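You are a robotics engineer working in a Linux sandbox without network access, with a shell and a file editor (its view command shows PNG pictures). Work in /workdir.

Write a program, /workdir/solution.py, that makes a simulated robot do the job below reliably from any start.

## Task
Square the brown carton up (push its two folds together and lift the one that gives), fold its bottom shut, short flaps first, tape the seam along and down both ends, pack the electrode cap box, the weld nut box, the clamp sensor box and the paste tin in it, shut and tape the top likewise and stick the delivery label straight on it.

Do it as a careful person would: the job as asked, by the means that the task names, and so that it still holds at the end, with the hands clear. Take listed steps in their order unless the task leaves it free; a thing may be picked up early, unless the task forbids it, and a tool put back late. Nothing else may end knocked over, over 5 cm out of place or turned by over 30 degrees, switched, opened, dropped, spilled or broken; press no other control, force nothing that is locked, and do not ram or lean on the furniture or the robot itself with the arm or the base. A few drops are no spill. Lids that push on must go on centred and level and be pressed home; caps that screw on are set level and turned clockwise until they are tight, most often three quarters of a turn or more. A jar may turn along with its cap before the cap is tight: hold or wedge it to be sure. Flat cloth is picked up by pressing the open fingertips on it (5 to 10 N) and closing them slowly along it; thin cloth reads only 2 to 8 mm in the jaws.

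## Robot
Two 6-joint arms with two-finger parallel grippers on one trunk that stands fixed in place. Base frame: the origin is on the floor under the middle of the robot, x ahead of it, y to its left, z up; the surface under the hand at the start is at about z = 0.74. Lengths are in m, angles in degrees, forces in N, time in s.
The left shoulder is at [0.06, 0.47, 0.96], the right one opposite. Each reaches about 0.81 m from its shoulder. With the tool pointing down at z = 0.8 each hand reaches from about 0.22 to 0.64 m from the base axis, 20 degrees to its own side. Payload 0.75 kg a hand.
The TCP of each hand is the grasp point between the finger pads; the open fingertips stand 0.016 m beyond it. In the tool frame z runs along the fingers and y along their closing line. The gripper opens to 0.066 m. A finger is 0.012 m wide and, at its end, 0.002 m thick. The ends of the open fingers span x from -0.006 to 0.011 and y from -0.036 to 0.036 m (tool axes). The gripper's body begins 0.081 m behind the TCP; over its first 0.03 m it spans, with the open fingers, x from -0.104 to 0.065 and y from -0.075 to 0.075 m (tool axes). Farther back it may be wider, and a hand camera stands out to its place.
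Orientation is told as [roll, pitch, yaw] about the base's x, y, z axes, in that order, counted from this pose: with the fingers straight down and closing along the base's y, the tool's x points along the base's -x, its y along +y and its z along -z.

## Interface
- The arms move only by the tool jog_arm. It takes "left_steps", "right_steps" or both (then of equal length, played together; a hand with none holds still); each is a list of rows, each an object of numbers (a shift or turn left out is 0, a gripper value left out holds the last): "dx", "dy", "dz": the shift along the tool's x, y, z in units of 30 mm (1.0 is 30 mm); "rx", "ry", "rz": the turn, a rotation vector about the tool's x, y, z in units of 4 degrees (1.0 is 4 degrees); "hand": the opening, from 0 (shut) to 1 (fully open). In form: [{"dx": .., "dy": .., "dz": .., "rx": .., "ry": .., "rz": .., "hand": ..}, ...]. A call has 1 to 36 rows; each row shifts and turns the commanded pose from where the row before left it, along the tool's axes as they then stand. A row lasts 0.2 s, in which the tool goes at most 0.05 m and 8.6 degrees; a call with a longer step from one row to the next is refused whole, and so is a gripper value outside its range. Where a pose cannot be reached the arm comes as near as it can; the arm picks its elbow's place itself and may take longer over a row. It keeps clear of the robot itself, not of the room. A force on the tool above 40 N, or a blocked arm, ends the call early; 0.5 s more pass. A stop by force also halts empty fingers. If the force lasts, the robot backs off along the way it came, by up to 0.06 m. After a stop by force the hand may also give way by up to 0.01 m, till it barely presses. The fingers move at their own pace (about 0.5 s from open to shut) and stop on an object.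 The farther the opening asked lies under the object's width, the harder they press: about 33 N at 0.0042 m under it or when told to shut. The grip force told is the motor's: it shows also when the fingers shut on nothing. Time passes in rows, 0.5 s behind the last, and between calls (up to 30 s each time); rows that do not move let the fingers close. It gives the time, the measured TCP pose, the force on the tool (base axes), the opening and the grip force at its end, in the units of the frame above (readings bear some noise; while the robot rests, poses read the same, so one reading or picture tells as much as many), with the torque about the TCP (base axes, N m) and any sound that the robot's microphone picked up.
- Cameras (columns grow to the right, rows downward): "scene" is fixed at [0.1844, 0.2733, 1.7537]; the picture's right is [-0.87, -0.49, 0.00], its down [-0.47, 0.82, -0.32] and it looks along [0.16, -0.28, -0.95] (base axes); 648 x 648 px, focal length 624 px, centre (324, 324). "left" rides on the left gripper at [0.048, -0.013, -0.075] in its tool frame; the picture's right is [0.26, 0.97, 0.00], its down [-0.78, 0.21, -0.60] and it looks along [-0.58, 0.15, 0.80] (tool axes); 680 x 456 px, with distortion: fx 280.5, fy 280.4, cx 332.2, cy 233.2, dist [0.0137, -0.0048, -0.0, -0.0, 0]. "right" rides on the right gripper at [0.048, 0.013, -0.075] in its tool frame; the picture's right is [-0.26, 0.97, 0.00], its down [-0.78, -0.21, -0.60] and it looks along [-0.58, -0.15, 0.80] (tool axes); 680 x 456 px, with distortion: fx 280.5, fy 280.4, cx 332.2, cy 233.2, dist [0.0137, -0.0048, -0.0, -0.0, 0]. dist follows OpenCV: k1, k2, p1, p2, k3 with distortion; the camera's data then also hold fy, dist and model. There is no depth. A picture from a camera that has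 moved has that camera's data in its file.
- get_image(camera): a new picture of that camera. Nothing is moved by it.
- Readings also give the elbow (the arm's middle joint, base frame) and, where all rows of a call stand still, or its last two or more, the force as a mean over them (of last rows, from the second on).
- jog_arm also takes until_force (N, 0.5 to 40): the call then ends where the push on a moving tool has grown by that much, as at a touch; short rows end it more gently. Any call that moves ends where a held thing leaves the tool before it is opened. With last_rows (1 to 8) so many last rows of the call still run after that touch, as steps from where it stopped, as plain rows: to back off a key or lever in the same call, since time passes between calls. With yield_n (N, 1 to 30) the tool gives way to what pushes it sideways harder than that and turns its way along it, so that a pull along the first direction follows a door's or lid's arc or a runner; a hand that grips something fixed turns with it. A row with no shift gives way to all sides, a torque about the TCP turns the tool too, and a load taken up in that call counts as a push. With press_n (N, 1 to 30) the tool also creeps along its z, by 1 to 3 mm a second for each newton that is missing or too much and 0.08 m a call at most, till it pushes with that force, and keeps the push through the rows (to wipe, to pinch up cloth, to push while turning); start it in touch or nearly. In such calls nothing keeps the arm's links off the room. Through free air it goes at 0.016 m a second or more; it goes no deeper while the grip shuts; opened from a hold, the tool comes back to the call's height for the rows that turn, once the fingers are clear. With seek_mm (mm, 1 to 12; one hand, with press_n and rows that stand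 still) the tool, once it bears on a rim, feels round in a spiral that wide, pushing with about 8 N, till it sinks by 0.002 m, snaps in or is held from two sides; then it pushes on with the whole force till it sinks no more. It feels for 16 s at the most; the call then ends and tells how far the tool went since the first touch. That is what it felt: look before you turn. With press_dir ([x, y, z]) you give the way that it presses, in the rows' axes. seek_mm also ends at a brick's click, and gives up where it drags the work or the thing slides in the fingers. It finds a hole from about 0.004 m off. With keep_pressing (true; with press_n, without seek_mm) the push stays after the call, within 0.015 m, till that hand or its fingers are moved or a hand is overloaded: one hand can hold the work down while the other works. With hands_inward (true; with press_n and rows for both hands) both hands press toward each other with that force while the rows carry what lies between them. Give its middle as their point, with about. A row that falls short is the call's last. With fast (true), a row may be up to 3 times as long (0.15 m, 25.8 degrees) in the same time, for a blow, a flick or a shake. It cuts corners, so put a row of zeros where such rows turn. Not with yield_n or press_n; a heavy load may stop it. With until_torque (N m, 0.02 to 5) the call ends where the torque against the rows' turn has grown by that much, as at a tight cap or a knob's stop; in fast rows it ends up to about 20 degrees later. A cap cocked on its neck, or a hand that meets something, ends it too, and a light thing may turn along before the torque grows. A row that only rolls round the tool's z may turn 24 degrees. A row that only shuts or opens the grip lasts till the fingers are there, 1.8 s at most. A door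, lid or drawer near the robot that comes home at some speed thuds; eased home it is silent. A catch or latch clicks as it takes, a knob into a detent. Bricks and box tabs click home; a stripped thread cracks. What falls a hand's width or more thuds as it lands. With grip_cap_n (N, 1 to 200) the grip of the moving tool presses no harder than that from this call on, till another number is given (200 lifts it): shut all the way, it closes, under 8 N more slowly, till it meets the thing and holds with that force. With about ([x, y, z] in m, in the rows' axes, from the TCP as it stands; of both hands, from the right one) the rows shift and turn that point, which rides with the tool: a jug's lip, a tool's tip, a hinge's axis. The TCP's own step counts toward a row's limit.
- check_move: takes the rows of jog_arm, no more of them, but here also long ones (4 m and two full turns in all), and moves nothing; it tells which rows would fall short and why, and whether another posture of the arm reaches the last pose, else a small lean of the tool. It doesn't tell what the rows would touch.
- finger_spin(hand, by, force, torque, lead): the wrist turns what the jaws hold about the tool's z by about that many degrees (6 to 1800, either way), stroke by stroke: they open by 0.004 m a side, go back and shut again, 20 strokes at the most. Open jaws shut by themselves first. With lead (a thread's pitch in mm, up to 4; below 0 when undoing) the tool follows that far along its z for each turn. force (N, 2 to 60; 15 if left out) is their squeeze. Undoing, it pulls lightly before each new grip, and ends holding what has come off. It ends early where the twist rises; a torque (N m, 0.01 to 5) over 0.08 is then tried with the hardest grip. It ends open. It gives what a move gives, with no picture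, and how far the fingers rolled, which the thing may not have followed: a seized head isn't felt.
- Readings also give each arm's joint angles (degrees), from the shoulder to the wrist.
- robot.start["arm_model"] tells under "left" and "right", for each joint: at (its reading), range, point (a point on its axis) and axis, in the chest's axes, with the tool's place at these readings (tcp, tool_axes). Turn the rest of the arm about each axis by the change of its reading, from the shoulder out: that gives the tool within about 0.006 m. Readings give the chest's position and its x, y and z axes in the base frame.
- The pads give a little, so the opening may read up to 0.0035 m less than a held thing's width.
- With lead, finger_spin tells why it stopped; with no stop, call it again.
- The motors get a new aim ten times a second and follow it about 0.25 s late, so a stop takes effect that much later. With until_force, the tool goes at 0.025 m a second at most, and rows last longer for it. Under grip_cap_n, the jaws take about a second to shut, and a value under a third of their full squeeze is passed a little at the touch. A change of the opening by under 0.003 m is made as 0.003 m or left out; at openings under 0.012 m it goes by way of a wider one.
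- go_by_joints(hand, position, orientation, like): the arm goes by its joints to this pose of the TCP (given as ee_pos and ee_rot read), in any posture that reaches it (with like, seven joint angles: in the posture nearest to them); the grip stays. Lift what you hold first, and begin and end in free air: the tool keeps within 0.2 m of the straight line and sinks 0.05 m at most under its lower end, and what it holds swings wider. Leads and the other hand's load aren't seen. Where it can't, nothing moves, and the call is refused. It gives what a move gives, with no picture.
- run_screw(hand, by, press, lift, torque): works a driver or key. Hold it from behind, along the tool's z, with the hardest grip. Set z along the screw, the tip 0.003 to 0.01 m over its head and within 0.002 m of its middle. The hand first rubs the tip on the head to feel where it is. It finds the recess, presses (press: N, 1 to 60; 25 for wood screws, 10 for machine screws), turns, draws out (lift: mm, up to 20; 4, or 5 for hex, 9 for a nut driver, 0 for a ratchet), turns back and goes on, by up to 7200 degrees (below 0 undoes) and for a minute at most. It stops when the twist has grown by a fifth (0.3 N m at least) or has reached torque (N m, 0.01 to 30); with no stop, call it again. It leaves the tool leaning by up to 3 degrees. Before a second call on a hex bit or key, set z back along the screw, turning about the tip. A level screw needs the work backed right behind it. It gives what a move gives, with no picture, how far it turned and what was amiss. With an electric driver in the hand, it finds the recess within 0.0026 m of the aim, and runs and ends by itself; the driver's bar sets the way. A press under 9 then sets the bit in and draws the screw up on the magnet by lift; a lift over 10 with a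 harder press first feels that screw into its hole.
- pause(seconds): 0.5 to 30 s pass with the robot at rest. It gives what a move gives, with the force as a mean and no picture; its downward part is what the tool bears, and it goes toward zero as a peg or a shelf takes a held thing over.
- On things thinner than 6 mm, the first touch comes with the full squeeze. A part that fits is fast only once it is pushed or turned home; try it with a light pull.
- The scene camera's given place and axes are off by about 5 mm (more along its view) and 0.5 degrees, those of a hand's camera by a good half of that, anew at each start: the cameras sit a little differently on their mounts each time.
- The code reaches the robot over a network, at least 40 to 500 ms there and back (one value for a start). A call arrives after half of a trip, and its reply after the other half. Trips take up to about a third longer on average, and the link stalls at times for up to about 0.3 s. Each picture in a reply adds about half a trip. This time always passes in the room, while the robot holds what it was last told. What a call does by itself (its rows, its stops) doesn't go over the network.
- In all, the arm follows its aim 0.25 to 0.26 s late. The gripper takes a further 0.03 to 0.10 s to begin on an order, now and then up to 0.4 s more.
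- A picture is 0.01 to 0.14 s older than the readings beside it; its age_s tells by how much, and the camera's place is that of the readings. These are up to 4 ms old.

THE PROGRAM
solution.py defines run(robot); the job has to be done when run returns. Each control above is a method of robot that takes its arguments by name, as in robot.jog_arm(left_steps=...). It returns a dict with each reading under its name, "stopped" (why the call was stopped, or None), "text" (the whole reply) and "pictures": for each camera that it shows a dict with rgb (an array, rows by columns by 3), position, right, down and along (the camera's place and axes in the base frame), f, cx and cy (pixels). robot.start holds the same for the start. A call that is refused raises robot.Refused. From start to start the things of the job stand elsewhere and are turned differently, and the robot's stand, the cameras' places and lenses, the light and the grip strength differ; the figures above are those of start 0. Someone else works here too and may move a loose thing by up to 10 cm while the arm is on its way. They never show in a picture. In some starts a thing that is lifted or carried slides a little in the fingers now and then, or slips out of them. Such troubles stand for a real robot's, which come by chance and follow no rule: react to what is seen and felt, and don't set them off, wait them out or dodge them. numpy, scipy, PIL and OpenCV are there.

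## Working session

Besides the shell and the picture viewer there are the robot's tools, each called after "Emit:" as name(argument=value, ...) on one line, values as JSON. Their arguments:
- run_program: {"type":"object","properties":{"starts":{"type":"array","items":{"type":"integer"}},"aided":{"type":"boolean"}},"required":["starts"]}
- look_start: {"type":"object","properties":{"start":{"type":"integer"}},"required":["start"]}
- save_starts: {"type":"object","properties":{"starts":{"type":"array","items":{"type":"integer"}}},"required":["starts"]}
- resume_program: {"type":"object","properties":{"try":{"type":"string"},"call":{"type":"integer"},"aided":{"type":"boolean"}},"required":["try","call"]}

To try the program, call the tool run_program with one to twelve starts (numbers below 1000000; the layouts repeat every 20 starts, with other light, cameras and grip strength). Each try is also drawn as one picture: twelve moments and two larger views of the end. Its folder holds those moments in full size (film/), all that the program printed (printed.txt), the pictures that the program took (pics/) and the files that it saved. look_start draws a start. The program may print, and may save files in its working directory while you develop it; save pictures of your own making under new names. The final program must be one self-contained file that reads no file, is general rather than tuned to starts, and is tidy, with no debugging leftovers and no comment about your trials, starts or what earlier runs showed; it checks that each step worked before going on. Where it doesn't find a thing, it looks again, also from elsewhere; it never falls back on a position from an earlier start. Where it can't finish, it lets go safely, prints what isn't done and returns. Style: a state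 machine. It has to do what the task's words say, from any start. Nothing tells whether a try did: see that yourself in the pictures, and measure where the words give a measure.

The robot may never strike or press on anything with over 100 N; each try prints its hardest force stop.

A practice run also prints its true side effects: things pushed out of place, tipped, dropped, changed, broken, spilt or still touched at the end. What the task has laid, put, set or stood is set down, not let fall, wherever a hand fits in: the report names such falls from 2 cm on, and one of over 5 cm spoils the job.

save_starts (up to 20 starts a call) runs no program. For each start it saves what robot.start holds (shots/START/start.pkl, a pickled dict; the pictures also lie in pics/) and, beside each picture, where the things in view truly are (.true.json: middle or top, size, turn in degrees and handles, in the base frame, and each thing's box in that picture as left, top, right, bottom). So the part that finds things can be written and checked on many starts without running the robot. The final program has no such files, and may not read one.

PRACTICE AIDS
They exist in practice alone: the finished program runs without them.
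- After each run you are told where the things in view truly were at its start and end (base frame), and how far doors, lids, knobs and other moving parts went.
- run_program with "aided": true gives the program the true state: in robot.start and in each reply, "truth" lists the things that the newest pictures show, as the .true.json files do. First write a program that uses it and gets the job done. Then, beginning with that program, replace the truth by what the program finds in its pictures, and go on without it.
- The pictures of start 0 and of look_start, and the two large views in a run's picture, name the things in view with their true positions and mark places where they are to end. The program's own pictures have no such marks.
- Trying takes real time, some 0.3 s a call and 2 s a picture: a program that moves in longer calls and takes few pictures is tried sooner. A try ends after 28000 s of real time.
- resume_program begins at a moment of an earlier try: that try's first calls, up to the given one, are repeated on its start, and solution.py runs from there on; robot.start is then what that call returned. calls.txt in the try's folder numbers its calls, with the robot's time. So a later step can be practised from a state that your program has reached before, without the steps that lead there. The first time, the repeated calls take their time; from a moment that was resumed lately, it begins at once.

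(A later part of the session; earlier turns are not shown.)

```bash
cd /workdir; ls; wc -l src/*.py; cat dev/b.sh; cat dev/harness.py
```

```text
__pycache__
dev
old
pics
runs
shots
solution.py
src
start0
v
   136 src/10_math.py
   144 src/15_solids.py
    72 src/16_things.py
   398 src/20_arms.py
   146 src/30_views.py
   203 src/40_fit.py
   207 src/50_ways.py
   163 src/60_bench.py
   160 src/65_hands.py
   555 src/70_job.py
  2184 total
#!/bin/bash
# b.sh "RESUME" "UNTIL" RECOVER ["python line"] [extra.py] : development build
cd /workdir; { cat src/*.py dev/harness.py; [ -n "$5" ] && cat dev/$5; echo "RESUME=${1:-None}"; echo "UNTIL='$2'.split()"; echo "RECOVER=${3:-0}"; echo "$4"; } > solution.py; python3 -m py_compile solution.py


# ======== development harness
import sys
TRACE={}; OUT=sys.stdout
import pickle, sys, types, traceback, time, glob, os
np.set_printoptions(precision=3, suppress=True, linewidth=200)
def mm(v): return str(np.round(np.asarray(v)*1000).astype(int).tolist()).replace(' ','')
def dg(v): return str(np.round(np.asarray(v)).astype(int).tolist()).replace(' ','')
def pl(p): return '(%d,%d,%.1f)'%(round(p[0]*1000),round(p[1]*1000),p[2])
class Proxy:
    def __init__(s, robot): s.r=robot; s.n=0; s.t=0; s.Refused=robot.Refused; s.start=robot.start; s.truth={}; s.last=None; s.pics=0
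    def __getattr__(s, name):
        f=getattr(s.r,name)
        def call(**k):
            s.n+=1
            r=f(**k); s.last=r if 'left_wrist_force' in r else s.last; s.t=r.get('time',s.t)
            if name=='get_image': s.pics+=1
            for t in r.get('truth') or []: s.truth[t['name']]=t
            if r.get('stopped'): print('   STOP #%d t%d'%(s.n,s.t),r['stopped'],'F',dg(r['left_wrist_force']),dg(r['right_wrist_force']))
            for l in r['text'].split('\n'):
                if 'heard' in l or 'short' in l or 'left the' in l or 'slid' in l: print('   NOTE #%d t%d'%(s.n,s.t),l[:200])
            return r
        return call
def true_carton(T):
    try:
        w=[np.array(T[n]['centre']) for n in ('brown carton','brown carton back wall','brown carton left wall')]
    except KeyError: return '?'
    c=(w[0]+w[1])/2; d=w[2]-c
    s='%s z%d'%(pl([c[0],c[1],heading(d)-90]),c[2]*1000)
    s+=' sp%s'%T['brown carton left wall'].get('now')
    for e in ('bottom','top'):
        a=[T.get('brown carton %s %s flap'%(n,e),{}).get('now') or 0 for n in WALLS]
        if max(np.abs(a))>2: s+=' %s%s'%(e[0],dg(a))
    return s.replace(', ',',')
def hook(J,P):
    b=J.bench
    def wrapf(name,show):
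        f=getattr(Bench,name)
        def g(self,*a):
            if name in ('find_carton','find_grip','find_gun') and len(a[0])<5:
                vs=[copy.copy(v) for v in a[0]]
                for v in vs: v.maps={}; v.rgb=cv2.imencode('.png',v.rgb)[1]
                pickle.dump((vs,self.carton,self.doubts,dict(P.truth),{n:(self.arms[n].pose,self.arms[n].solids()) for n in SIDES},self.gun),open('%s_%d.pkl'%(name[5:],P.n),'wb'))
            r=f(self,*a)
            try: print('   #%d t%d %s %s %s'%(P.n,P.t,name[5:],'ok' if r else 'NO',show(r,*a)))
            except Exception as e: print('   log',name,repr(e))
            return r
        setattr(Bench,name,g)
    def tr(n):
        t=P.truth.get(n)
        return '' if not t else '| %s %s'%(mm(t['centre']),t.get('yaw'))
    def sc(r,*a):
        c=b.carton; return '%s sp%.0f %s'%(pl(c.place),c.spread,dg(c.flaps))+(' | '+true_carton(P.truth) if P.truth else '')
    wrapf('find_carton',sc); wrapf('find_flat_carton',sc)
    wrapf('find_item',lambda r,it,v:'%s %s %s'%(it.name[:5],pl(place_of(it.pose)),tr(it.name)))
    wrapf('find_gun',lambda r,v:'%s %s'%(pl(place_of(b.gun)),str(P.truth.get('red tape gun',{}).get('handles',''))[:150]))
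    wrapf('find_label',lambda r,v:'%s %s'%(pl(place_of(b.label)),tr('delivery label')))
    wrapf('find_grip',lambda r,v,g:'%s %s'%(mm((g.inverse()@r).p),rotvec((g.inverse()@r).R).round(1)))
    en=Hands.enter
    def enter(self,*ways):
        print('   #%d enter'%P.n,*['%s %.1f %s'%(w.side[0],w.merit,short(w.choice)) for w in ways]); en(self,*ways)
    Hands.enter=enter
def trace(J,P,every=1,cams=('scene',)):
    fo=Arms.follow
    def follow(self,**tr):
        n=len(next(iter(tr.values())))
        for i in range(0,n,every):
            fo(self,**{s:k[i:i+every] for s,k in tr.items()}); snap(J,*cams)
            print('     #%d k%d'%(P.n,min(i+every,n)-1),*['%s%s e%s F%s w%.1f'%(s[0],mm(self[s].pose.p),mm(self[s].pose.p-self[s].goal.p),dg(P.last[s+'_wrist_force']),self[s].width*1000) for s in tr],true_carton(P.truth))
    Arms.follow=follow
    return lambda: setattr(Arms,'follow',fo)
def short(c):
    if isinstance(c,Pose): return 'P'+mm(c.p)+dg(to_euler(c.R))
    if isinstance(c,(tuple,list)): return '('+','.join(map(short,c))+')'
    return '%.3g'%c if isinstance(c,(float,int,np.number)) else str(c)
def register():
    m=types.ModuleType('sol'); m.__dict__.update(globals()); sys.modules['sol']=m
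    for v in list(globals().values()):
        if isinstance(v,type) and v.__module__==Pose.__module__ and v is not Pose: v.__module__='sol'
    Pose.__module__='sol'
def save(J,P,state):
    J.robot=J.arms.robot=J.bench.robot=None
    pickle.dump((J,P.n,state),open('state_%d.pkl'%P.n,'wb'))
    J.robot=J.arms.robot=J.bench.robot=P
def snap(J,*cams):
    for c in cams or ('scene',): J.bench.robot.get_image(camera=c)
def run(robot):
    sys.stdout=open('log.txt','w',buffering=1)
    register(); P=Proxy(robot); state='survey'
    if RESUME:
        J,P.n,state=pickle.load(open('/workdir/runs/%s/state_%d.pkl'%RESUME[:2],'rb'))
        J.robot=J.arms.robot=J.bench.robot=P; J.arms.note(robot.start)
        for k,v in Job(P).__dict__.items(): J.__dict__.setdefault(k,v)
        J.arms.__dict__.setdefault('sounds',Counter())
        for s in SIDES: J.arms[s].__dict__.setdefault('adrift',False)
        if len(RESUME)>2: state=RESUME[2]
    else: J=Job(P); J.robot=P
    hook(J,P); step=Job.step; t0=time.process_time()
    def stepped(self,state):
        print('#%d t%d cpu%d pic%d == %s'%(P.n,P.t,time.process_time()-t0,P.pics,state)); save(self,P,state)
        if state in UNTIL and (not RESUME or P.n>RESUME[1]): raise SystemExit
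        undo=trace(self,P,*TRACE[state]) if state in TRACE else lambda:0
        try:
            r=step(self,state); undo(); return r
        except (Failed,robot.Refused) as e:
            print('   FAILED #%d'%P.n,e,[f.name for f in traceback.extract_tb(e.__traceback__)][2:])
            if not RECOVER: snap(self,'scene','left','right'); print(true_carton(P.truth)); raise SystemExit
            raise
    Job.step=stepped
    try: J.run(state)
    except SystemExit: pass
    except Exception: traceback.print_exc(file=sys.stdout)
    print('end #%d t%d cpu%d'%(P.n,P.t,time.process_time()-t0)); sys.stdout=OUT
```

```bash
cd /workdir; cat src/70_job.py
```

```text
# ---------------------------------------------------------------- the job

SURVEY = np.array([[56, 26, 78, -25, 60, 126], [44, 22, 81, -11, 56, -91], [73, 31, 92, -69, 67, -109], [66, -30, 118, -33, 70, -22],
                   [-36, 7, 134, 63, 90, -38], [-23, 12, 101, 63, 96, 27], [-27, -15, 150, 82, 60, 138]], float)
UNSEEN = [span((0.1, 0.8), (-0.8, 0.8), (TABLE, 0.83)), span((0.5, 0.85), (-0.7, 0.7), (TABLE, 0.88)),
          span((0.58, 0.85), (-0.7, 0.7), (TABLE, 1.03)), BACK_WALL]
WORK_SPOTS = [(x, y, yaw) for x in (0.375, 0.355) for yaw in (12, 16) for y in (-0.175, -0.16, -0.195)]
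RETRIES = 3
TAKE_UP = {"survey": "survey", "clear": "clear", "square": "clear", "stand": "stand", "fold_short": "fold_short", "fold_long": "fold_short",
           "fetch_gun": "check_tape", "tape": "check_tape", "return_gun": "check_tape", "check_tape": "fold_short",
           "turn_over": "turn_over", "pack": "pack", "label": "label", "stick": "stick"}
GUN_ASIDE = gun_resting((0.34, -0.66, 0))
ASIDE = sorted(((x, y) for x in np.arange(0.24, 0.5, 0.04) for y in np.arange(0.08, 0.5, 0.04)), key=lambda place: norm(place - vec(0.26, 0.1)))
BETWEEN_HANDS = sorted(((x, y) for x in np.arange(0.22, 0.33, 0.02) for y in np.arange(0, 0.1, 0.015)), key=lambda place: norm(place - vec(0.25, 0.04)))
UPRIGHT = [(0, 0)]
SLANTED = [(0, 0), (20, 0), (-20, 0), (40, 0), (-40, 0), (0, 15), (0, -15), (25, 15), (-25, 15), (25, -15), (-25, -15), (55, 0), (-55, 0)]


def held_gun(grip):
    return Load("tape gun", grip, 0.02, GUN_PARTS, GUN_MASS, GUN_CENTRE, ROLLER)


def held_item(item, grip):
    return Load(item, grip, item.size[1], [item.solid(Pose())], 0.1)


def held_label(grip):
    return Load("label", grip, 0, [span((LABEL_PINCH[0], LABEL_SIZE[0] / 2), (-0.038, 0.038), (-0.01, 0))])


class Job(Hands):
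    """The state machine: each state looks, acts, and names the state that checks its work and goes on."""

    def __init__(self, robot):
        super().__init__(robot)
        self.to_do = ["square the carton up", "shut and tape the bottom", *(f"pack the {item}" for item in self.bench.items),
                      "shut and tape the top", "stick the label on"]
        self.failures, self.failed_state, self.shifted = Counter(), None, Counter()
        self.spot = self.holding = self.gun_home = None
        self.pressing = False

    # ------------------------------------------------------------ getting ready

    def survey(self):
        """Look over the bench with both hands, calibrate arms and cameras, and find all things."""
        arms, bench, views = self.arms, self.bench, []
        arms.travel("left", PARK, UNSEEN)
        aside = vec(5, -3, 0, 0, -4, 25) * (0, 1, -1)[self.failures["survey"] % 3]
        for side in ("right", "left"):
            for q in SURVEY + aside:
                arms.travel(side, q, UNSEEN, margin=0.04)
                views.insert(0, bench.picture(side))
            arms.travel(side, PARK, UNSEEN)
        views.insert(0, bench.picture("scene"))
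        spots = bench.calibrate(views)
        found = {"leaflet": bench.find_leaflet(spots), "carton": bench.find_flat_carton(views), "tape gun": bench.find_gun(views),
                 "label": bench.find_label(views), **{item.name: bench.find_item(item, views) for item in bench.items}}
        for name in found:
            if not found[name]:
                raise Failed(f"the {name} is not to be seen")
        return "clear"

    def clear(self):
        """Move aside any item that lies where the carton or the hands have to go."""
        bench = self.bench
        self.spot = self.spot or self.choose_spot()
        needed = [span((-0.125, 0.3), (-0.16, 0.175), (0, 0.3)).moved(level((*self.spot[:2], TABLE), self.spot[2]))]
        if bench.carton.lying:
            ways = self.opening_ways("items", "gun")
            squared = bench.carton.opened(ways[0].choice[0], 90)
            needed += bench.carton.solids() + bench.carton.opened(ways[0].choice[0], 135).solids()
            needed += [solid for way in ways for q in way.path or () for solid in self.arms[way.side].solids(q, 0)]
            if not self.gun_home and min(self.opening_ways("items")[1].merit,
                                         self.standing_ways(squared, "items")[1].merit) < 0.4:
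                self.take_gun()
                self.put_gun(GUN_ASIDE)
        needed = Crowd(needed)
        for item in sorted(self.loose_items(), key=lambda item: -item.pose.p[1]):
            if needed.distance(item.solid().skin(0.015)) < 0.01 and self.shifted[item] < 3:
                self.shifted[item] += 1
                places = [place for place in ASIDE if needed.distance(drum((*place, TABLE + 0.02), 0.055, 0.04)) > 0.014]
                self.move_item(item, left=self.free_places(item, places), right=self.free_places(item, BETWEEN_HANDS))
                return "clear"
        return "square" if bench.carton.lying else "fold_short"

    def choose_spot(self):
        """The place for the carton at which both hands and the tape gun reach all of it best."""
        fixed = self.bench.things("carton", "items")

        def merit(spot):
            merits = []
            for carton in (Carton(spot), Carton(spot, sealed=True)):
                merits += [way.merit for way in self.short_flap_ways(carton, fixed)]
                merits += [self.taping(carton, GUN_GRIP, fixed).merit]
            return min(merits)

        return first_good(((spot, merit(spot)) for spot in WORK_SPOTS), lambda option: option[1], 0.6)[0]

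    def loose_items(self):
        return [item for item in self.bench.items if item.pose]

    # ------------------------------------------------------------ the carton

    def look_at_carton(self):
        self.look_round("carton", self.bench.find_carton, self.bench.carton.middle.p, "left", "right")
        return self.bench.carton

    def approach_carton(self, plan):
        bench = self.bench
        find = bench.find_flat_carton if bench.carton.spread == FLAT else bench.find_carton
        return self.approach("carton", find, lambda: bench.carton.middle, plan)

    def opening_ways(self, *without):
        carton, things = self.bench.carton, self.bench.things("carton", *without)
        x, y, yaw = place_of(carton.underside())
        goals = [level((np.clip(x, 0.34, far), np.clip(y - 0.03, -0.24, aside), TABLE), np.clip(yaw, -5, 12))
                 for aside in (-0.19, -0.21, -0.17) for far in (0.38, 0.35)]

        def ways(goal):
            places = (-0.01, -0.03, 0.015)
            left = [(goal, slant, along, lean) for lean in (40, 33) for slant in (0, 15, 30, -15) for along in places]
            right = [(goal, slant, along) for slant in (0, 15, 30, 40) for along in places]
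            return [self.choose("left", lambda choice: opening_way("left", carton, *choice), left, things, good=0.6),
                    self.choose("right", lambda choice: opening_way("right", carton, *choice) + creasing_way(*choice), right, things)]

        return first_good(map(ways, goals), least_merit, 0.6)

    def felt_height(self, side):
        """How much higher than expected a hand has met the table; zero if it has not met it."""
        held_up = (self.arms[side].pose.p - self.arms[side].goal.p)[2]
        return held_up - FEELING + SKIMMING if held_up > 0.0015 else 0.0

    def square(self):
        """Open the carton into a tube and crease it so that it stays square."""
        arms, bench = self.arms, self.bench

        def slack():
            return norm(arms.left.pose(FINGERTIP) - arms.right.pose(FINGERTIP)) - norm(arms.left.goal(FINGERTIP) - arms.right.goal(FINGERTIP))

        left, right = self.approach_carton(self.opening_ways)
        self.follow(left, right)
        left, right = (way.moved(Pose(self.felt_height(way.side) * Z)) for way in (left, right))
        flat, back_down = bench.carton, {way.side: way.stages[0][::-1] for way in (left, right)}
        bench.expect(flat.opened(left.choice[0], 90), flat, flat.opened(left.choice[0], 60))
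        self.follow(left, right)
        squeezed = slack()
        self.follow(left, right)
        while flat.spread < 5 and norm(arms.right.push) < 29 and max(norm(arms.left.force), norm(arms.right.force)) < 33:
            arms.follow(right=[Key(arms.right.goal, 0, arms.right.push + 3 * unit(arms.right.push))])
        self.follow(left, right)
        print('slack',squeezed,slack())
        if slack() > squeezed + 0.007:
            arms.follow(**back_down)
            bench.expect(flat, flat.changed(spread=15))
            raise Failed("the fold does not give")
        self.follow(left, right)
        bench.expect(bench.carton, bench.carton.opened(bench.carton.underside(), 62), flat)
        self.follow(right)
        self.shift("left", vec(0, 0.03, 0.004))
        self.shift("left", vec(-0.02, 0.08, 0.1))
        self.follow(right)
        arms.wait(20)
        self.follow(right)
        return "stand"

    def carrying_ways(self, start, end, roll, contacts, *without):
        """Both hands' ways to carry the carton, rolling it by so much, till it stands as `end` does."""
        def ways(contact):
            spins = {"left": (70, 40, 0, 110, 180), "right": (-90, -80, -70, 90) if roll == 90 else (roll, 0)}
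            return [self.choose(side, lambda spin: carrying_way(side, start.middle, end.middle, vec(*contact), roll, spin),
                                spins[side], self.bench.things("carton", *without)) for side in SIDES]

        return first_good(map(ways, contacts), least_merit, 0.6)

    def standing_ways(self, carton, *without):
        return self.carrying_ways(carton, Carton(self.spot), 90, [(-0.02, 0, 0.025), (-0.02, 0, 0.04), (0, 0, 0.025)], *without)

    def carry(self, plan, end):
        both = self.approach_carton(plan)
        self.bench.expect(end, self.bench.carton)
        self.follow(*both)

    def stand(self):
        """Stand the squared carton on its top flaps, so that its bottom is up."""
        carton = self.look_at_carton()
        if not carton.lying:
            return "fold_short"
        if abs(carton.spread - 90) > 9:
            return self.note_failure("square", "the carton has sprung back")
        self.tick("square the carton up")
        self.carry(lambda: self.standing_ways(self.bench.carton), Carton(self.spot, spread=carton.spread))
        return "fold_short"

    def short_flap_ways(self, carton, things):
        return [self.choose(side, lambda tilt: short_flap_way(side, carton, tilt), (62, 58, 54), things) for side in SIDES]

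    def fold_short(self):
        """Fold both short flaps in and the front flap over them; the left hand stays there."""
        bench = self.bench
        carton = self.look_at_carton()
        if carton.lying:
            return "stand"
        self.holding, right = self.approach_carton(lambda: self.short_flap_ways(bench.carton, bench.things("carton")))
        bench.expect(bench.carton.changed(flaps=(73, 89, carton.flaps[2], 92)), bench.carton)
        self.follow(self.holding, right)
        self.follow(right)
        self.look_round("carton", bench.find_carton, carton.middle.p, "right")
        if not bench.carton.short_flaps_in() or bench.carton.flaps[0] < 45:
            raise Failed("the short flaps have sprung up")
        return "fold_long"

    def fold_long(self):
        """Fold both long flaps down; the left hand stays on them."""
        arms, bench = self.arms, self.bench

        def approach(side, way, choices):
            return self.approach_carton(lambda: [self.choose(side, lambda choice: way(bench.carton, choice), choices, bench.things("carton"))])[0]

        back = approach("right", back_flap_way, (20, 10, 30))
        self.follow(back)
        arms.grip("right", 0)
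        if not 0.001 < arms.right.width < 0.009:
            raise Failed("the right hand has missed the back flap")
        bench.expect(bench.carton.changed(flaps=(43, 89, 74, 89)))
        self.follow(back)
        self.follow(self.holding)
        front = approach("left", front_flap_way, (42, 35, 50))
        bench.expect(*(bench.carton.changed(flaps=(front, 90, back, 90)) for front in (90, 43) for back in (90, 42)))
        for way in (front, back, front):
            self.follow(way)
        self.look_round("carton", bench.find_carton, bench.carton.middle.p, "right")
        if bench.carton.flaps.min() < 75:
            raise Failed("the long flaps are not shut")
        self.pressing = True
        return "fetch_gun"

    # ------------------------------------------------------------ taping

    def gun_way(self, gun, opening, grips):
        """The right hand's way down to the gun, or down with it; the jaws may meet its handle somewhat askew."""
        def way(choice):
            grip, twist = choice
            return lowering_way(gun @ Pose(grip.p, turn(twist * Z) @ grip.R), opening, 0.08 if opening else 0.14)

        choices = [(grip, twist) for grip in grips for twist in (0, 5, -5, 10, -10, 15, -15, 20, -20)]
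        return self.choose("right", way, choices, self.bench.things("gun"), good=0.35)

    def take_gun(self):
        arms, bench = self.arms, self.bench
        self.look_round("tape gun", bench.find_gun, bench.gun(0.05, 0, 0), "right")
        way, = self.approach("tape gun", bench.find_gun, lambda: bench.gun,
                             lambda: [self.gun_way(bench.gun, 0.046, (GUN_GRIP, GUN_GRIP_REVERSED))])
        self.follow(way)
        arms.grip("right", 0)
        if not 0.014 < arms.right.width < 0.028:
            raise Failed("the right hand has missed the tape gun")
        self.gun_home, bench.gun, arms.right.load = self.gun_home or bench.gun, None, held_gun(way.choice[0])
        self.shift("right", 0.14 * Z)

    def put_gun(self, place):
        arms = self.arms
        grip = min((GUN_GRIP, GUN_GRIP_REVERSED), key=lambda grip: grip.gap(arms.right.load.grip)[1])
        way = self.gun_way(place, None, [grip])
        self.enter(way)
        self.follow(way)
        arms.grip("right", 0.046)
        self.bench.gun, arms.right.load = arms.right.goal @ grip.inverse(), NOTHING
        self.shift("right", 0.08 * Z)

    def fetch_gun(self):
        """Take the tape gun; if it can only be had the wrong way round, lay it where it can be taken properly."""
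        self.take_gun()
        if self.arms.right.load.grip is GUN_GRIP:
            return "tape"
        self.put_gun(GUN_ASIDE)
        return "fetch_gun"

    def taping(self, carton, grip, things):
        """The gun's whole way over the carton."""
        return self.choose("right", lambda leans: taping_way(carton, grip, *leans),
                           [(near, far) for far in (60, 56, 52) for near in (-50, -58, -43)], things, holding=held_gun(grip))

    def roll(self, way):
        """The gun's next stage; gives how far from its goal the roller has come to rest."""
        gun = self.arms.right
        self.follow(way)
        miss = gun.pose(gun.load.point) - gun.goal(gun.load.point)
        if norm(miss) > 0.025:
            raise Failed("the tape gun has caught on the carton")
        return miss

    def tape(self):
        """Run a strip up the right end, along the seam and down the left end."""
        arms, bench = self.arms, self.bench
        carton, things = bench.carton, bench.things("carton")
        self.enter(self.taping(carton, GUN_GRIP, things))
        arms.right.load = held_gun(bench.find_grip(bench.pictures("left", "right"), GUN_GRIP) or GUN_GRIP)
        way = self.taping(carton, arms.right.load.grip, things)
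        self.enter(way)
        arms.sounds.clear()
        self.roll(way)
        self.roll(way)
        if not arms.sounds["rip"]:
            raise Failed("no tape comes off the roll")
        gun = [solid for q in arms.right.line(arms.right.q, sum(way.stages, [])) or () for solid in arms.right.solids(q)]
        steady = self.choose("left", lambda choice: steadying_way(carton, *choice),
                             [(0.068, 0.1, tilt, bearing, spin) for bearing in (-30, -45, -15) for spin in (-90, 0)
                              for tilt in (65, 72, 55)], things + gun)
        self.pressing = False
        self.shift("left", vec(0, 0.01, 0.03))
        self.enter(steady)
        self.follow(steady)
        along = carton.pose.R[:, 1]
        way = way.moved(Pose(self.roll(way) @ along * along))
        self.roll(way)
        self.roll(way)
        self.shift("left", 0.04 * Z)
        return "return_gun"

    def return_gun(self):
        """Lay the gun aside while it is still needed, and back in its place after that."""
        self.put_gun(self.gun_home if self.bench.carton.sealed else GUN_ASIDE)
        return "check_tape"

    def check_tape(self):
        bench = self.bench
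        carton = self.look_at_carton()
        if carton.flaps.min() < 80:
            raise Failed("the flaps have opened")
        for side, s in SIDES.items():
            self.watch(carton.pose(0, -s * HALF_LENGTH, 0.02), {side: carton.pose.R @ vec(0, -s * 0.2, 0.16)})
        bare = bench.untaped(bench.pictures("left", "right"))
        if bare:
            raise Failed("there is no tape on the " + bare[0])
        self.tick("shut and tape the top" if carton.sealed else "shut and tape the bottom")
        return "label" if carton.sealed else "turn_over"

    def turn_over(self):
        """Turn the carton onto its taped bottom."""
        end = Carton(self.spot, spread=180 - self.bench.carton.spread, sealed=True)
        self.carry(lambda: self.carrying_ways(self.bench.carton, end, -180, [(0, 0, -0.015), (0, 0, -0.03), (0, 0, 0)]), end)
        return "pack"

    # ------------------------------------------------------------ the items

    def approach_item(self, item, plan):
        return self.approach(item.name, lambda views: self.bench.find_item(item, views), lambda: item.pose, plan)[0]

    def handling(self, side, item, tilts, onward):
        """The ways to take an item and to put it down, which `onward(side, load)` gives, for the grip that suits both."""
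        things = self.bench.things(item)

        def ways(grip):
            taking = self.choose(side, lambda grip: lowering_way(item.pose @ grip, FULL_OPENING), [grip], things)
            return [taking, onward(side, held_item(item, grip)) if taking.merit > 0 else taking]

        return first_good(map(ways, item.grips(tilts)), least_merit, 0.5)

    def take(self, item, plan):
        """Grip an item and lift it; gives the hand and its load."""
        way = self.approach_item(item, lambda: plan()[:1])
        arm = self.arms[way.side]
        self.follow(way)
        self.arms.grip(way.side, 0)
        if abs(arm.width - item.size[1] + 0.001) > 0.005:
            raise Failed(f"the {way.side} hand has missed the {item.name}")
        arm.load = held_item(item, way.choice)
        item.pose = None
        self.shift(way.side, 0.08 * Z)
        return way.side, arm.load

    def put(self, way):
        """Set the item in the hand down at the end of the way, and leave it."""
        arm = self.arms[way.side]
        item, opening = arm.load.thing, min(arm.load.width + 0.012, FULL_OPENING)
        back = [Key(key.pose, opening, pace=0.012) for key in way.stages[0][-2::-1]]
        self.enter(way)
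        self.follow(way)
        self.arms.grip(way.side, opening)
        item.pose, arm.load = item.resting(place_of(arm.goal @ arm.load.grip.inverse())), NOTHING
        self.arms.follow(**{way.side: back})

    def free_places(self, item, places, suits=lambda pose: True):
        """The item's poses at the first of the places that are free and suit."""
        crowd = Crowd(self.bench.things(item) + FURNITURE[1:])
        poses = (item.resting((*place, yaw)) for place in places for yaw in range(0, 180, 30))
        return list(islice((pose for pose in poses if crowd.distance(item.solid(pose).skin(0.02)) > 0.025 and suits(pose)), 24))

    def setting(self, side, load, poses):
        flips = [pose @ level(0 * Z, flip) for pose in poses for flip in (0, 180)]
        return self.choose(side, lambda pose: lowering_way(pose @ load.grip, None), flips, self.bench.things(load.thing), holding=load)

    def move_item(self, item, **poses):
        """Move an item, with the left hand if it can, to one of the poses given for that hand."""
        def setting(side, load):
            return self.setting(side, load, poses[side])

        self.put(setting(*self.take(item, lambda: first_good((self.handling(side, item, SLANTED, setting) for side in SIDES), least_merit, 0.4))))

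    def put_aside(self, side):
        """Set the item in a hand down on a free part of the table."""
        load = self.arms[side].load
        self.put(self.setting(side, load, self.free_places(load.thing, ASIDE if side == "left" else BETWEEN_HANDS)))

    def packing(self, side, load):
        carton, item = self.bench.carton, load.thing
        choices = [(spin, lean) for lean in (5, 10, 0) for spin in np.arange(90, 450, 30 if item.round else 180)]
        return self.choose(side, lambda choice: packing_way(carton, item, load.grip, *choice), choices,
                           self.bench.things(item, "carton"), carton.solids(), 0.5, load)

    def pack(self):
        """Put the next item into the carton; the left hand first brings it into the right one's reach if need be."""
        bench = self.bench
        if not self.loose_items():
            return "fold_short"
        self.look_at_carton()
        item = min(self.loose_items(), key=lambda item: norm(item.pose.p - shoulder("right")))

        def plan():
            return self.handling("right", item, UPRIGHT, self.packing)

        def suits(pose):
            return self.choose("right", lambda grip: lowering_way(pose @ grip, FULL_OPENING), item.grips(UPRIGHT), bench.things(item)).merit > 0.5

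        if plan()[0].merit < 0.4:
            poses = self.free_places(item, BETWEEN_HANDS, suits)
            self.move_item(item, left=poses, right=poses)
        self.park("left")
        self.put(self.packing(*self.take(item, plan)))
        item.pose = None
        self.tick(f"pack the {item}")
        return "pack"

    # ------------------------------------------------------------ the label

    def label_place(self):
        """Where the label is to be: on the near long flap, along the seam."""
        return self.bench.carton.pose @ level((-0.041, 0, HALF_HEIGHT), -90)

    def laying(self, grip):
        return self.choose("left", lambda pitch: laying_way(self.label_place(), grip, pitch), (30, 35, 40),
                           self.bench.things("carton", "label"), self.bench.carton.solids(), holding=held_label(grip))

    def label(self):
        """Peel the label off its feeder with the left hand."""
        arms, bench = self.arms, self.bench

        def ways(grip):
            return [self.choose("left", lambda pitch: peeling_way(bench.label, grip, pitch), (28, 35), bench.things("label"), good=0.1), self.laying(grip)]

        def plan():
            grips = [label_grip(skew, flip) for skew in (0, -15, 15, -30, 30, -45) for flip in (1, -1)]
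            return first_good(map(ways, grips), least_merit, 0.5)[:1]

        way, = self.approach("label", bench.find_label, lambda: bench.label, plan)
        self.follow(way)
        arms.grip("left", 0)
        grip = tipped(bench.label, way.choice).inverse() @ arms.left.goal
        arms.left.load, bench.label = held_label(grip), None
        self.follow(way)
        return "stick"

    def dabbing(self, stations, opening):
        return self.choose("right", lambda choice: dabbing_way(self.label_place(), stations, opening, *choice),
                           [(tilt, spin) for tilt in (0, 10, 20, 30) for spin in (0, 180)],
                           self.bench.things("carton") + self.arms.left.solids()[:4])

    def stick(self):
        """Lay the label on the carton, hold it down while the left hand lets go, and press it on all over."""
        arms = self.arms
        laying = self.laying(arms.left.load.grip)
        self.enter(laying)
        self.follow(laying)
        self.watch(self.label_place().p, {"right": vec(0, -0.12, 0.2)})
        self.bench.pictures("left", "right")
        self.follow(laying)
        arms.left.load = NOTHING
        holding = self.dabbing((0.045, 0.02, -0.005), 0.04)
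        self.arms.travel("right", holding.path[0], self.bench.things(), 0.04)
        self.follow(holding)
        self.follow(laying)
        self.follow(holding)
        self.park("left")
        for opening in (0, 0.056):
            way = self.dabbing(np.linspace(0.049, -0.049, 8), opening)
            self.enter(way)
            self.follow(way)
            self.follow(way)
        self.watch(self.label_place().p, {"right": vec(0, -0.12, 0.2)})
        self.bench.pictures("right")
        self.tick("stick the label on")

    # ------------------------------------------------------------ running

    def tick(self, step):
        if step in self.to_do:
            self.to_do.remove(step)
            self.failures.clear()

    def note_failure(self, state, reason):
        print(f"{state}: {reason}")
        self.failures[state] += 1
        self.failed_state = self.failed_state if state == "recover" else state
        return "recover" if self.failures[state] <= RETRIES else "give_up"

    def free_hands(self):
        """Find out what the hands still hold, and take them out of what they touch."""
        arms = self.arms
        arms.wait(1)
        for side in SIDES:
            arm = arms[side]
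            if arm.has_lost_load():
                self.bench.dropped(arm.load.thing, arm.pose @ arm.load.grip.inverse())
                arm.load = NOTHING
            if arm.load is NOTHING and arm.opening in (0, None) and 0.002 < arm.width < 0.06:
                arms.grip(side, arm.width + 0.01)
        self.back_off("right")
        if not self.pressing:
            self.back_off("left")

    def recover(self):
        """After a failure, get the hands free and name the state that takes the job up again."""
        self.free_hands()
        for side in SIDES:
            if isinstance(self.arms[side].load.thing, Item):
                self.put_aside(side)
        if self.arms.right.load is not NOTHING:
            if self.pressing and self.arms.right.load.grip.gap(GUN_GRIP)[1] < 15:
                return "tape"
            self.put_gun(GUN_ASIDE)
        return "fetch_gun" if self.pressing else TAKE_UP[self.failed_state]

    def give_up(self):
        try:
            self.pressing = False
            self.recover()
        except Failed as failure:
            print(f"letting go: {failure}")

    def step(self, state):
        return getattr(self, state)()

    def run(self, state="survey"):
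        while state:
            try:
                state = self.step(state)
            except Failed as failure:
                state = self.note_failure(state, failure)
        print("not done: " + ", ".join(self.to_do) if self.to_do else "done")


def run(robot):
    Job(robot).run()
```

```bash
cd /workdir; cat src/10_math.py src/15_solids.py src/16_things.py
```

```text
import copy
import re
from collections import Counter
from contextlib import suppress
from itertools import groupby, islice

import cv2
import numpy as np
from scipy import sparse
from scipy.sparse.csgraph import connected_components
from scipy.sparse.linalg import spsolve

X, Y, Z = np.eye(3)
TABLE = 0.74
SIDES = {"left": -1.0, "right": 1.0}


class Failed(Exception):
    """A step did not work."""


class NoWay(Failed):
    """An arm cannot get to where it is wanted."""


class Stopped(Failed):
    """The robot ended a move early."""


# ---------------------------------------------------------------- geometry

def vec(*values):
    return np.array(values, float)


def norm(v):
    return float(np.linalg.norm(v))


def unit(v):
    return np.asarray(v, float) / norm(v)


def cosd(angle):
    return np.cos(np.radians(angle))


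def sind(angle):
    return np.sin(np.radians(angle))


def wrap(angle, period=360.0):
    return (angle + period / 2) % period - period / 2


def heading(v):
    return float(np.degrees(np.arctan2(v[1], v[0])))


def turn(rotvec):
    """Rotation matrix of a rotation vector in degrees."""
    return cv2.Rodrigues(np.radians(np.asarray(rotvec, float)))[0]


def rotvec(rotation):
    return np.degrees(cv2.Rodrigues(np.ascontiguousarray(rotation))[0].ravel())


def axes_zx(z, x):
    z = unit(z)
    x = unit(x - z * (x @ z))
    return np.column_stack([x, np.cross(z, x), z])


def axes_zy(z, y):
    z = unit(z)
    y = unit(y - z * (y @ z))
    return np.column_stack([np.cross(y, z), y, z])


class Pose:
    """A place p and axes R. pose @ pose chains two, pose(point) maps points."""

    def __init__(self, p=(0, 0, 0), R=np.eye(3)):
        self.p = np.array(p, float)
        self.R = np.array(R, float)

    def __matmul__(self, other):
        return Pose(self.p + self.R @ other.p, self.R @ other.R)

    def __call__(self, *points):
        points = np.asarray(points[0] if len(points) == 1 else points, float)
        return points @ self.R.T + self.p

    def __add__(self, shift):
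        return Pose(self.p + shift, self.R)

    def inverse(self):
        return Pose(-self.R.T @ self.p, self.R.T)

    def toward(self, other, part):
        return Pose(self.p + part * (other.p - self.p), self.R @ turn(part * rotvec(self.R.T @ other.R)))

    def gap(self, other):
        """Distance and angle to another pose."""
        return norm(other.p - self.p), norm(rotvec(self.R.T @ other.R))


def level(p, yaw):
    return Pose(p, turn(yaw * Z))


def place_of(pose):
    """(x, y, yaw) of a level pose; None of None."""
    return pose and vec(*pose.p[:2], heading(pose.R[:, 0]))


DOWN = np.diag([-1.0, 1.0, -1.0])
FINGERTIP = vec(0, 0, 0.016)
FULL_OPENING = 0.066


def tool_at(point, R, held=FINGERTIP):
    """The tool pose with axes R that puts the tool's point `held` at `point`."""
    return Pose(np.asarray(point, float) - R @ held, R)


def from_euler(angles):
    roll, pitch, yaw = angles
    return turn(yaw * Z) @ turn(pitch * Y) @ turn(roll * X) @ DOWN


def to_euler(R):
    M = R @ DOWN
    return np.degrees([np.arctan2(M[2, 1], M[2, 2]), -np.arcsin(np.clip(M[2, 0], -1, 1)),
                       np.arctan2(M[1, 0], M[0, 0])])


# ---------------------------------------------------------------- solids

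class Solid:
    """A block with its middle and axes at `pose`."""

    def __init__(self, pose, size):
        self.pose = pose
        self.size = np.array(size, float)

    def moved(self, pose):
        return Solid(pose @ self.pose, self.size)

    def corners(self):
        return self.pose(np.array([(x, y, z) for x in (-0.5, 0.5) for y in (-0.5, 0.5) for z in (-0.5, 0.5)]) * self.size)

    def skin(self, spacing):
        """Points spread over its faces."""
        ticks = [np.linspace(-0.5, 0.5, int(np.ceil(length / spacing)) + 1) for length in self.size]
        grid = np.stack(np.meshgrid(*ticks), -1).reshape(-1, 3)
        return self.pose(grid[np.abs(grid).max(1) > 0.499] * self.size)


def span(xs, ys, zs):
    low, high = np.sort([xs, ys, zs]).T
    return Solid(Pose((low + high) / 2), high - low)


def drum(middle, radius, height):
    """Points round both ends of an upright cylinder."""
    return np.array([(radius * cosd(a), radius * sind(a), z * height) for a in range(0, 360, 15) for z in (-0.5, 0.5)]) + middle


class Crowd:
    """Solids gathered for quick tests of distance."""

    def __init__(self, solids):
        self.middles = np.array([s.pose.p for s in solids]).reshape(-1, 3)
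        self.axes = np.array([s.pose.R for s in solids]).reshape(-1, 3, 3)
        self.halves = np.array([s.size / 2 for s in solids]).reshape(-1, 1, 3)

    def distance(self, points, horizon=0.06):
        """The least distance from the points to a solid: below zero inside one, and `horizon` at the most."""
        middle = points.mean(0)
        radius = np.linalg.norm(points - middle, axis=1).max()
        near = self.distances(middle[None], slice(None))[:, 0] < radius + horizon
        return min(horizon, float(self.distances(points, near).min())) if near.any() else horizon

    def distances(self, points, chosen):
        over = np.abs((points - self.middles[chosen, None]) @ self.axes[chosen]) - self.halves[chosen]
        return np.linalg.norm(np.maximum(over, 0), axis=2) + np.minimum(over.max(2), 0)


WRIST_PARTS = [span((-0.026, 0.026), (-0.075, 0.075), (-0.112, -0.081)),
               span((0.026, 0.066), (-0.03, 0.03), (-0.112, -0.078)),
               span((-0.107, -0.026), (-0.022, 0.022), (-0.13, -0.081)),
               span((-0.045, 0.035), (-0.036, 0.036), (-0.22, -0.112))]
WRIST_SKIN = np.vstack([part.skin(0.02) for part in WRIST_PARTS])
FINGER_SKIN = np.array([(x * (1 + 22 * back), y * (0.003 + 0.38 * back), 0.016 - back)
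                        for back in np.linspace(0, 0.09, 8) for x in (-0.006, 0.009) for y in (0, 1)])
FOREARM_PART = span((-0.032, 0.032), (-0.036, 0.036), (-0.33, 0))
FOREARM_SKIN = FOREARM_PART.skin(0.04)
FURNITURE = [span((-0.5, 1.2), (-1.2, 1.2), (0.5, TABLE)), span((-0.5, 0.165), (-0.7, 0.7), (0.5, 0.835))]


def hand_skin(width):
    finger = FINGER_SKIN + Y * width / 2
    return np.vstack([WRIST_SKIN, finger, finger * (1, -1, 1)])


def hand_solids(width):
    return WRIST_PARTS + [span((-0.012, 0.016), (-width / 2 - 0.014, width / 2 + 0.014), (-0.025, 0.016)),
                          span((-0.018, 0.026), (-width / 2 - 0.034, width / 2 + 0.034), (-0.081, -0.025))]


# ---------------------------------------------------------------- the carton's shape

LENGTH, WIDTH, HEIGHT, CARD = 0.24, 0.17, 0.101, 0.004
FLAT = 2.5
WALLS = ("front", "right", "back", "left")
HINGE = {"front": 0.0505, "back": 0.0505, "left": 0.047, "right": 0.047}
FLAP = {"front": 0.087, "back": 0.087, "left": 0.086, "right": 0.086}
HALF_LENGTH, HALF_WIDTH, HALF_HEIGHT = LENGTH / 2 + CARD, WIDTH / 2 + CARD, HEIGHT / 2 + CARD / 2


class Carton:
    """The carton on the table. In its own axes x runs across it, y along it and z through its two ends.

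    `place` is (x, y, yaw) of its middle. Lying, its +z end faces the robot. `spread` is the angle between
    the front and the left wall: 0 when flat, 90 when square. `flaps` holds the angles of the flaps at the
    +z end, 0 when open and 90 when shut; `sealed` tells whether the other end is shut.
    """

    def __init__(self, place, lying=False, spread=90.0, sealed=False, flaps=(0, 0, 0, 0)):
        self.place, self.lying, self.spread, self.sealed = np.array(place, float), lying, spread, sealed
        self.flaps = np.array(flaps, float)
        rise = CARD + WIDTH / 2 * sind(spread) if lying else HALF_HEIGHT if sealed else HINGE["front"] + FLAP["front"]
        self.middle = level((*place[:2], TABLE + rise), place[2])
        self.pose = self.middle @ Pose(R=turn(-90 * lying * Y))

    def changed(self, **changes):
        return Carton(**{name: changes.get(name, getattr(self, name)) for name in ("place", "lying", "spread", "sealed", "flaps")})

    def fold(self, name):
        """A fold between two walls, named by the wall that follows it."""
        across = WIDTH / 2 * vec(sind(self.spread), -cosd(self.spread), 0)
        x, y = {"front": (-1, 1), "right": (-1, -1), "back": (1, -1), "left": (1, 1)}[name]
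        return x * across + y * LENGTH / 2 * Y

    def wall(self, name):
        """The middle of a wall; x points out of the carton."""
        start, end = self.fold(name), self.fold(WALLS[(WALLS.index(name) + 1) % 4])
        R = axes_zy(Z, end - start)
        return self.pose @ Pose((start + end) / 2 + R[:, 0] * CARD / 2, R)

    def underside(self):
        """The level pose of the wall on which it lies."""
        return Pose((*self.wall("front").p[:2], TABLE), self.middle.R)

    def opened(self, underside, spread):
        """The carton as it would lie on that underside."""
        return self.changed(place=(*underside(0, -WIDTH / 2 * cosd(spread), 0)[:2], place_of(underside)[2]), spread=spread)

    def flap(self, end, name, angle=None):
        """The middle of a flap's crease; x points out of its outer face and z toward its free edge."""
        if angle is None:
            angle = self.flaps[WALLS.index(name)] if end > 0 else 90 * self.sealed
        return self.wall(name) @ Pose(R=np.diag([1.0, end, end])) @ Pose(HINGE[name] * Z, turn(-angle * Y))

    def short_flaps_in(self):
        return min(self.flaps[1], self.flaps[3]) > 68

    def solids(self):
        panels = []
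        for name in WALLS:
            long = name in ("front", "back")
            panels.append(Solid(self.wall(name), (CARD, LENGTH if long else WIDTH, HEIGHT)))
            panels += [Solid(self.flap(end, name) @ Pose(FLAP[name] / 2 * Z), (CARD, LENGTH if long else WIDTH - 0.006, FLAP[name]))
                       for end in (1, -1)]
        return panels

    def pieces(self):
        return [panel.corners() for panel in self.solids()]


# ---------------------------------------------------------------- the other things' shapes

class Item:
    """A thing to pack. `pose` is that of its middle, with x along its length; None once it is packed."""

    def __init__(self, name, colour, size, slot):
        self.name, self.colour, self.size, self.slot = name, colour, vec(*size), vec(*slot)
        self.round = size[0] == size[1]
        self.pose = None

    def __str__(self):
        return self.name

    def resting(self, place):
        return level((*place[:2], TABLE + self.size[2] / 2), place[2])

    def solid(self, pose=None):
        return Solid(pose or self.pose, self.size)

    def grips(self, tilts):
        """Poses of the tool, in the item's axes, that take it across its width."""
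        point = (max(self.size[2] - 0.01, 0.024) - self.size[2] / 2) * Z
        return [Pose(point, turn(spin * Z) @ turn(pitch * Y) @ turn(roll * X) @ DOWN)
                for pitch, roll in tilts for spin in range(0, 360, 30 if self.round else 180)]

    def label(self, place):
        """The white label on its top."""
        top = self.resting(place) + Z * self.size[2] / 2
        return [drum(top.p, 0.0265, 0)[::2] if self.round else Solid(top, self.size * (0.9, 0.735, 0)).corners()]


def packing_list():
    """The items, each with its corner of the carton as signs of x and y."""
    return [Item("electrode cap box", "orange", (0.088, 0.04, 0.028), (1, -1)),
            Item("weld nut box", "green", (0.07, 0.048, 0.038), (1, 1)),
            Item("clamp sensor box", "blue", (0.095, 0.045, 0.034), (-1, 1)),
            Item("paste tin", "yellow", (0.056, 0.056, 0.037), (-1, -1))]


# The tape gun's axes: x from the middle of its handle to its head, z up as it lies on its side.
GUN_PARTS = [span((-0.06, 0.08), (-0.014, 0.014), (-0.018, 0.018)), span((0.17, 0.246), (-0.045, 0.0), (-0.028, 0.028)),
             *(Solid(level((0.127, 0.026, 0), angle), (0.1, 0.041, 0.052)) for angle in (0, 45, 90, 135))]
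GUN_MASS, GUN_CENTRE = 0.4, vec(0.113, 0.01, 0)
ROLLER, ROLLER_RADIUS = vec(0.233, -0.0314, 0), 0.012
GUN_GRIP, GUN_GRIP_REVERSED = (Pose((0.05, 0, 0.005), turn(yaw * Z) @ DOWN) for yaw in (180, 0))


def gun_resting(place):
    return level((*place[:2], TABLE + 0.029), place[2])


def gun_pieces(pose, whole_roll=False):
    """Its red handle, and its roll of tape or only the red hub of that."""
    roll = drum((0.127, 0.0265, 0), 0.0533, 0.048) if whole_roll else drum((0.127, 0.0265, 0.027), 0.0363, 0)[::2]
    red = [span((-0.06, 0.0675), (-0.0102, 0.0102), (-0.015, 0.015)), span((0.055, 0.0675), (-0.0102, 0.0102), (-0.026, 0))]
    return [pose(piece) for piece in (*(part.corners() for part in red), roll)]


# The label's axes: x along it, from the end that hangs over the feeder's edge.
LABEL_SIZE, FEEDER_HEIGHT = vec(0.114, 0.076, 0), 0.075
LABEL_PINCH = vec(-0.04, 0, 0)
FEEDER = span((-0.035, 0.087), (-0.061, 0.061), (-FEEDER_HEIGHT, 0))


def label_resting(place):
    return level((*place[:2], TABLE + FEEDER_HEIGHT), place[2])


LEAFLET_WIDTH, LEAFLET_HEIGHT, LEAFLET_LEAN = 0.42, 0.306, 30.0
BACK_WALL = span((0.76, 0.9), (-1, 1), (TABLE, 1.6))
```

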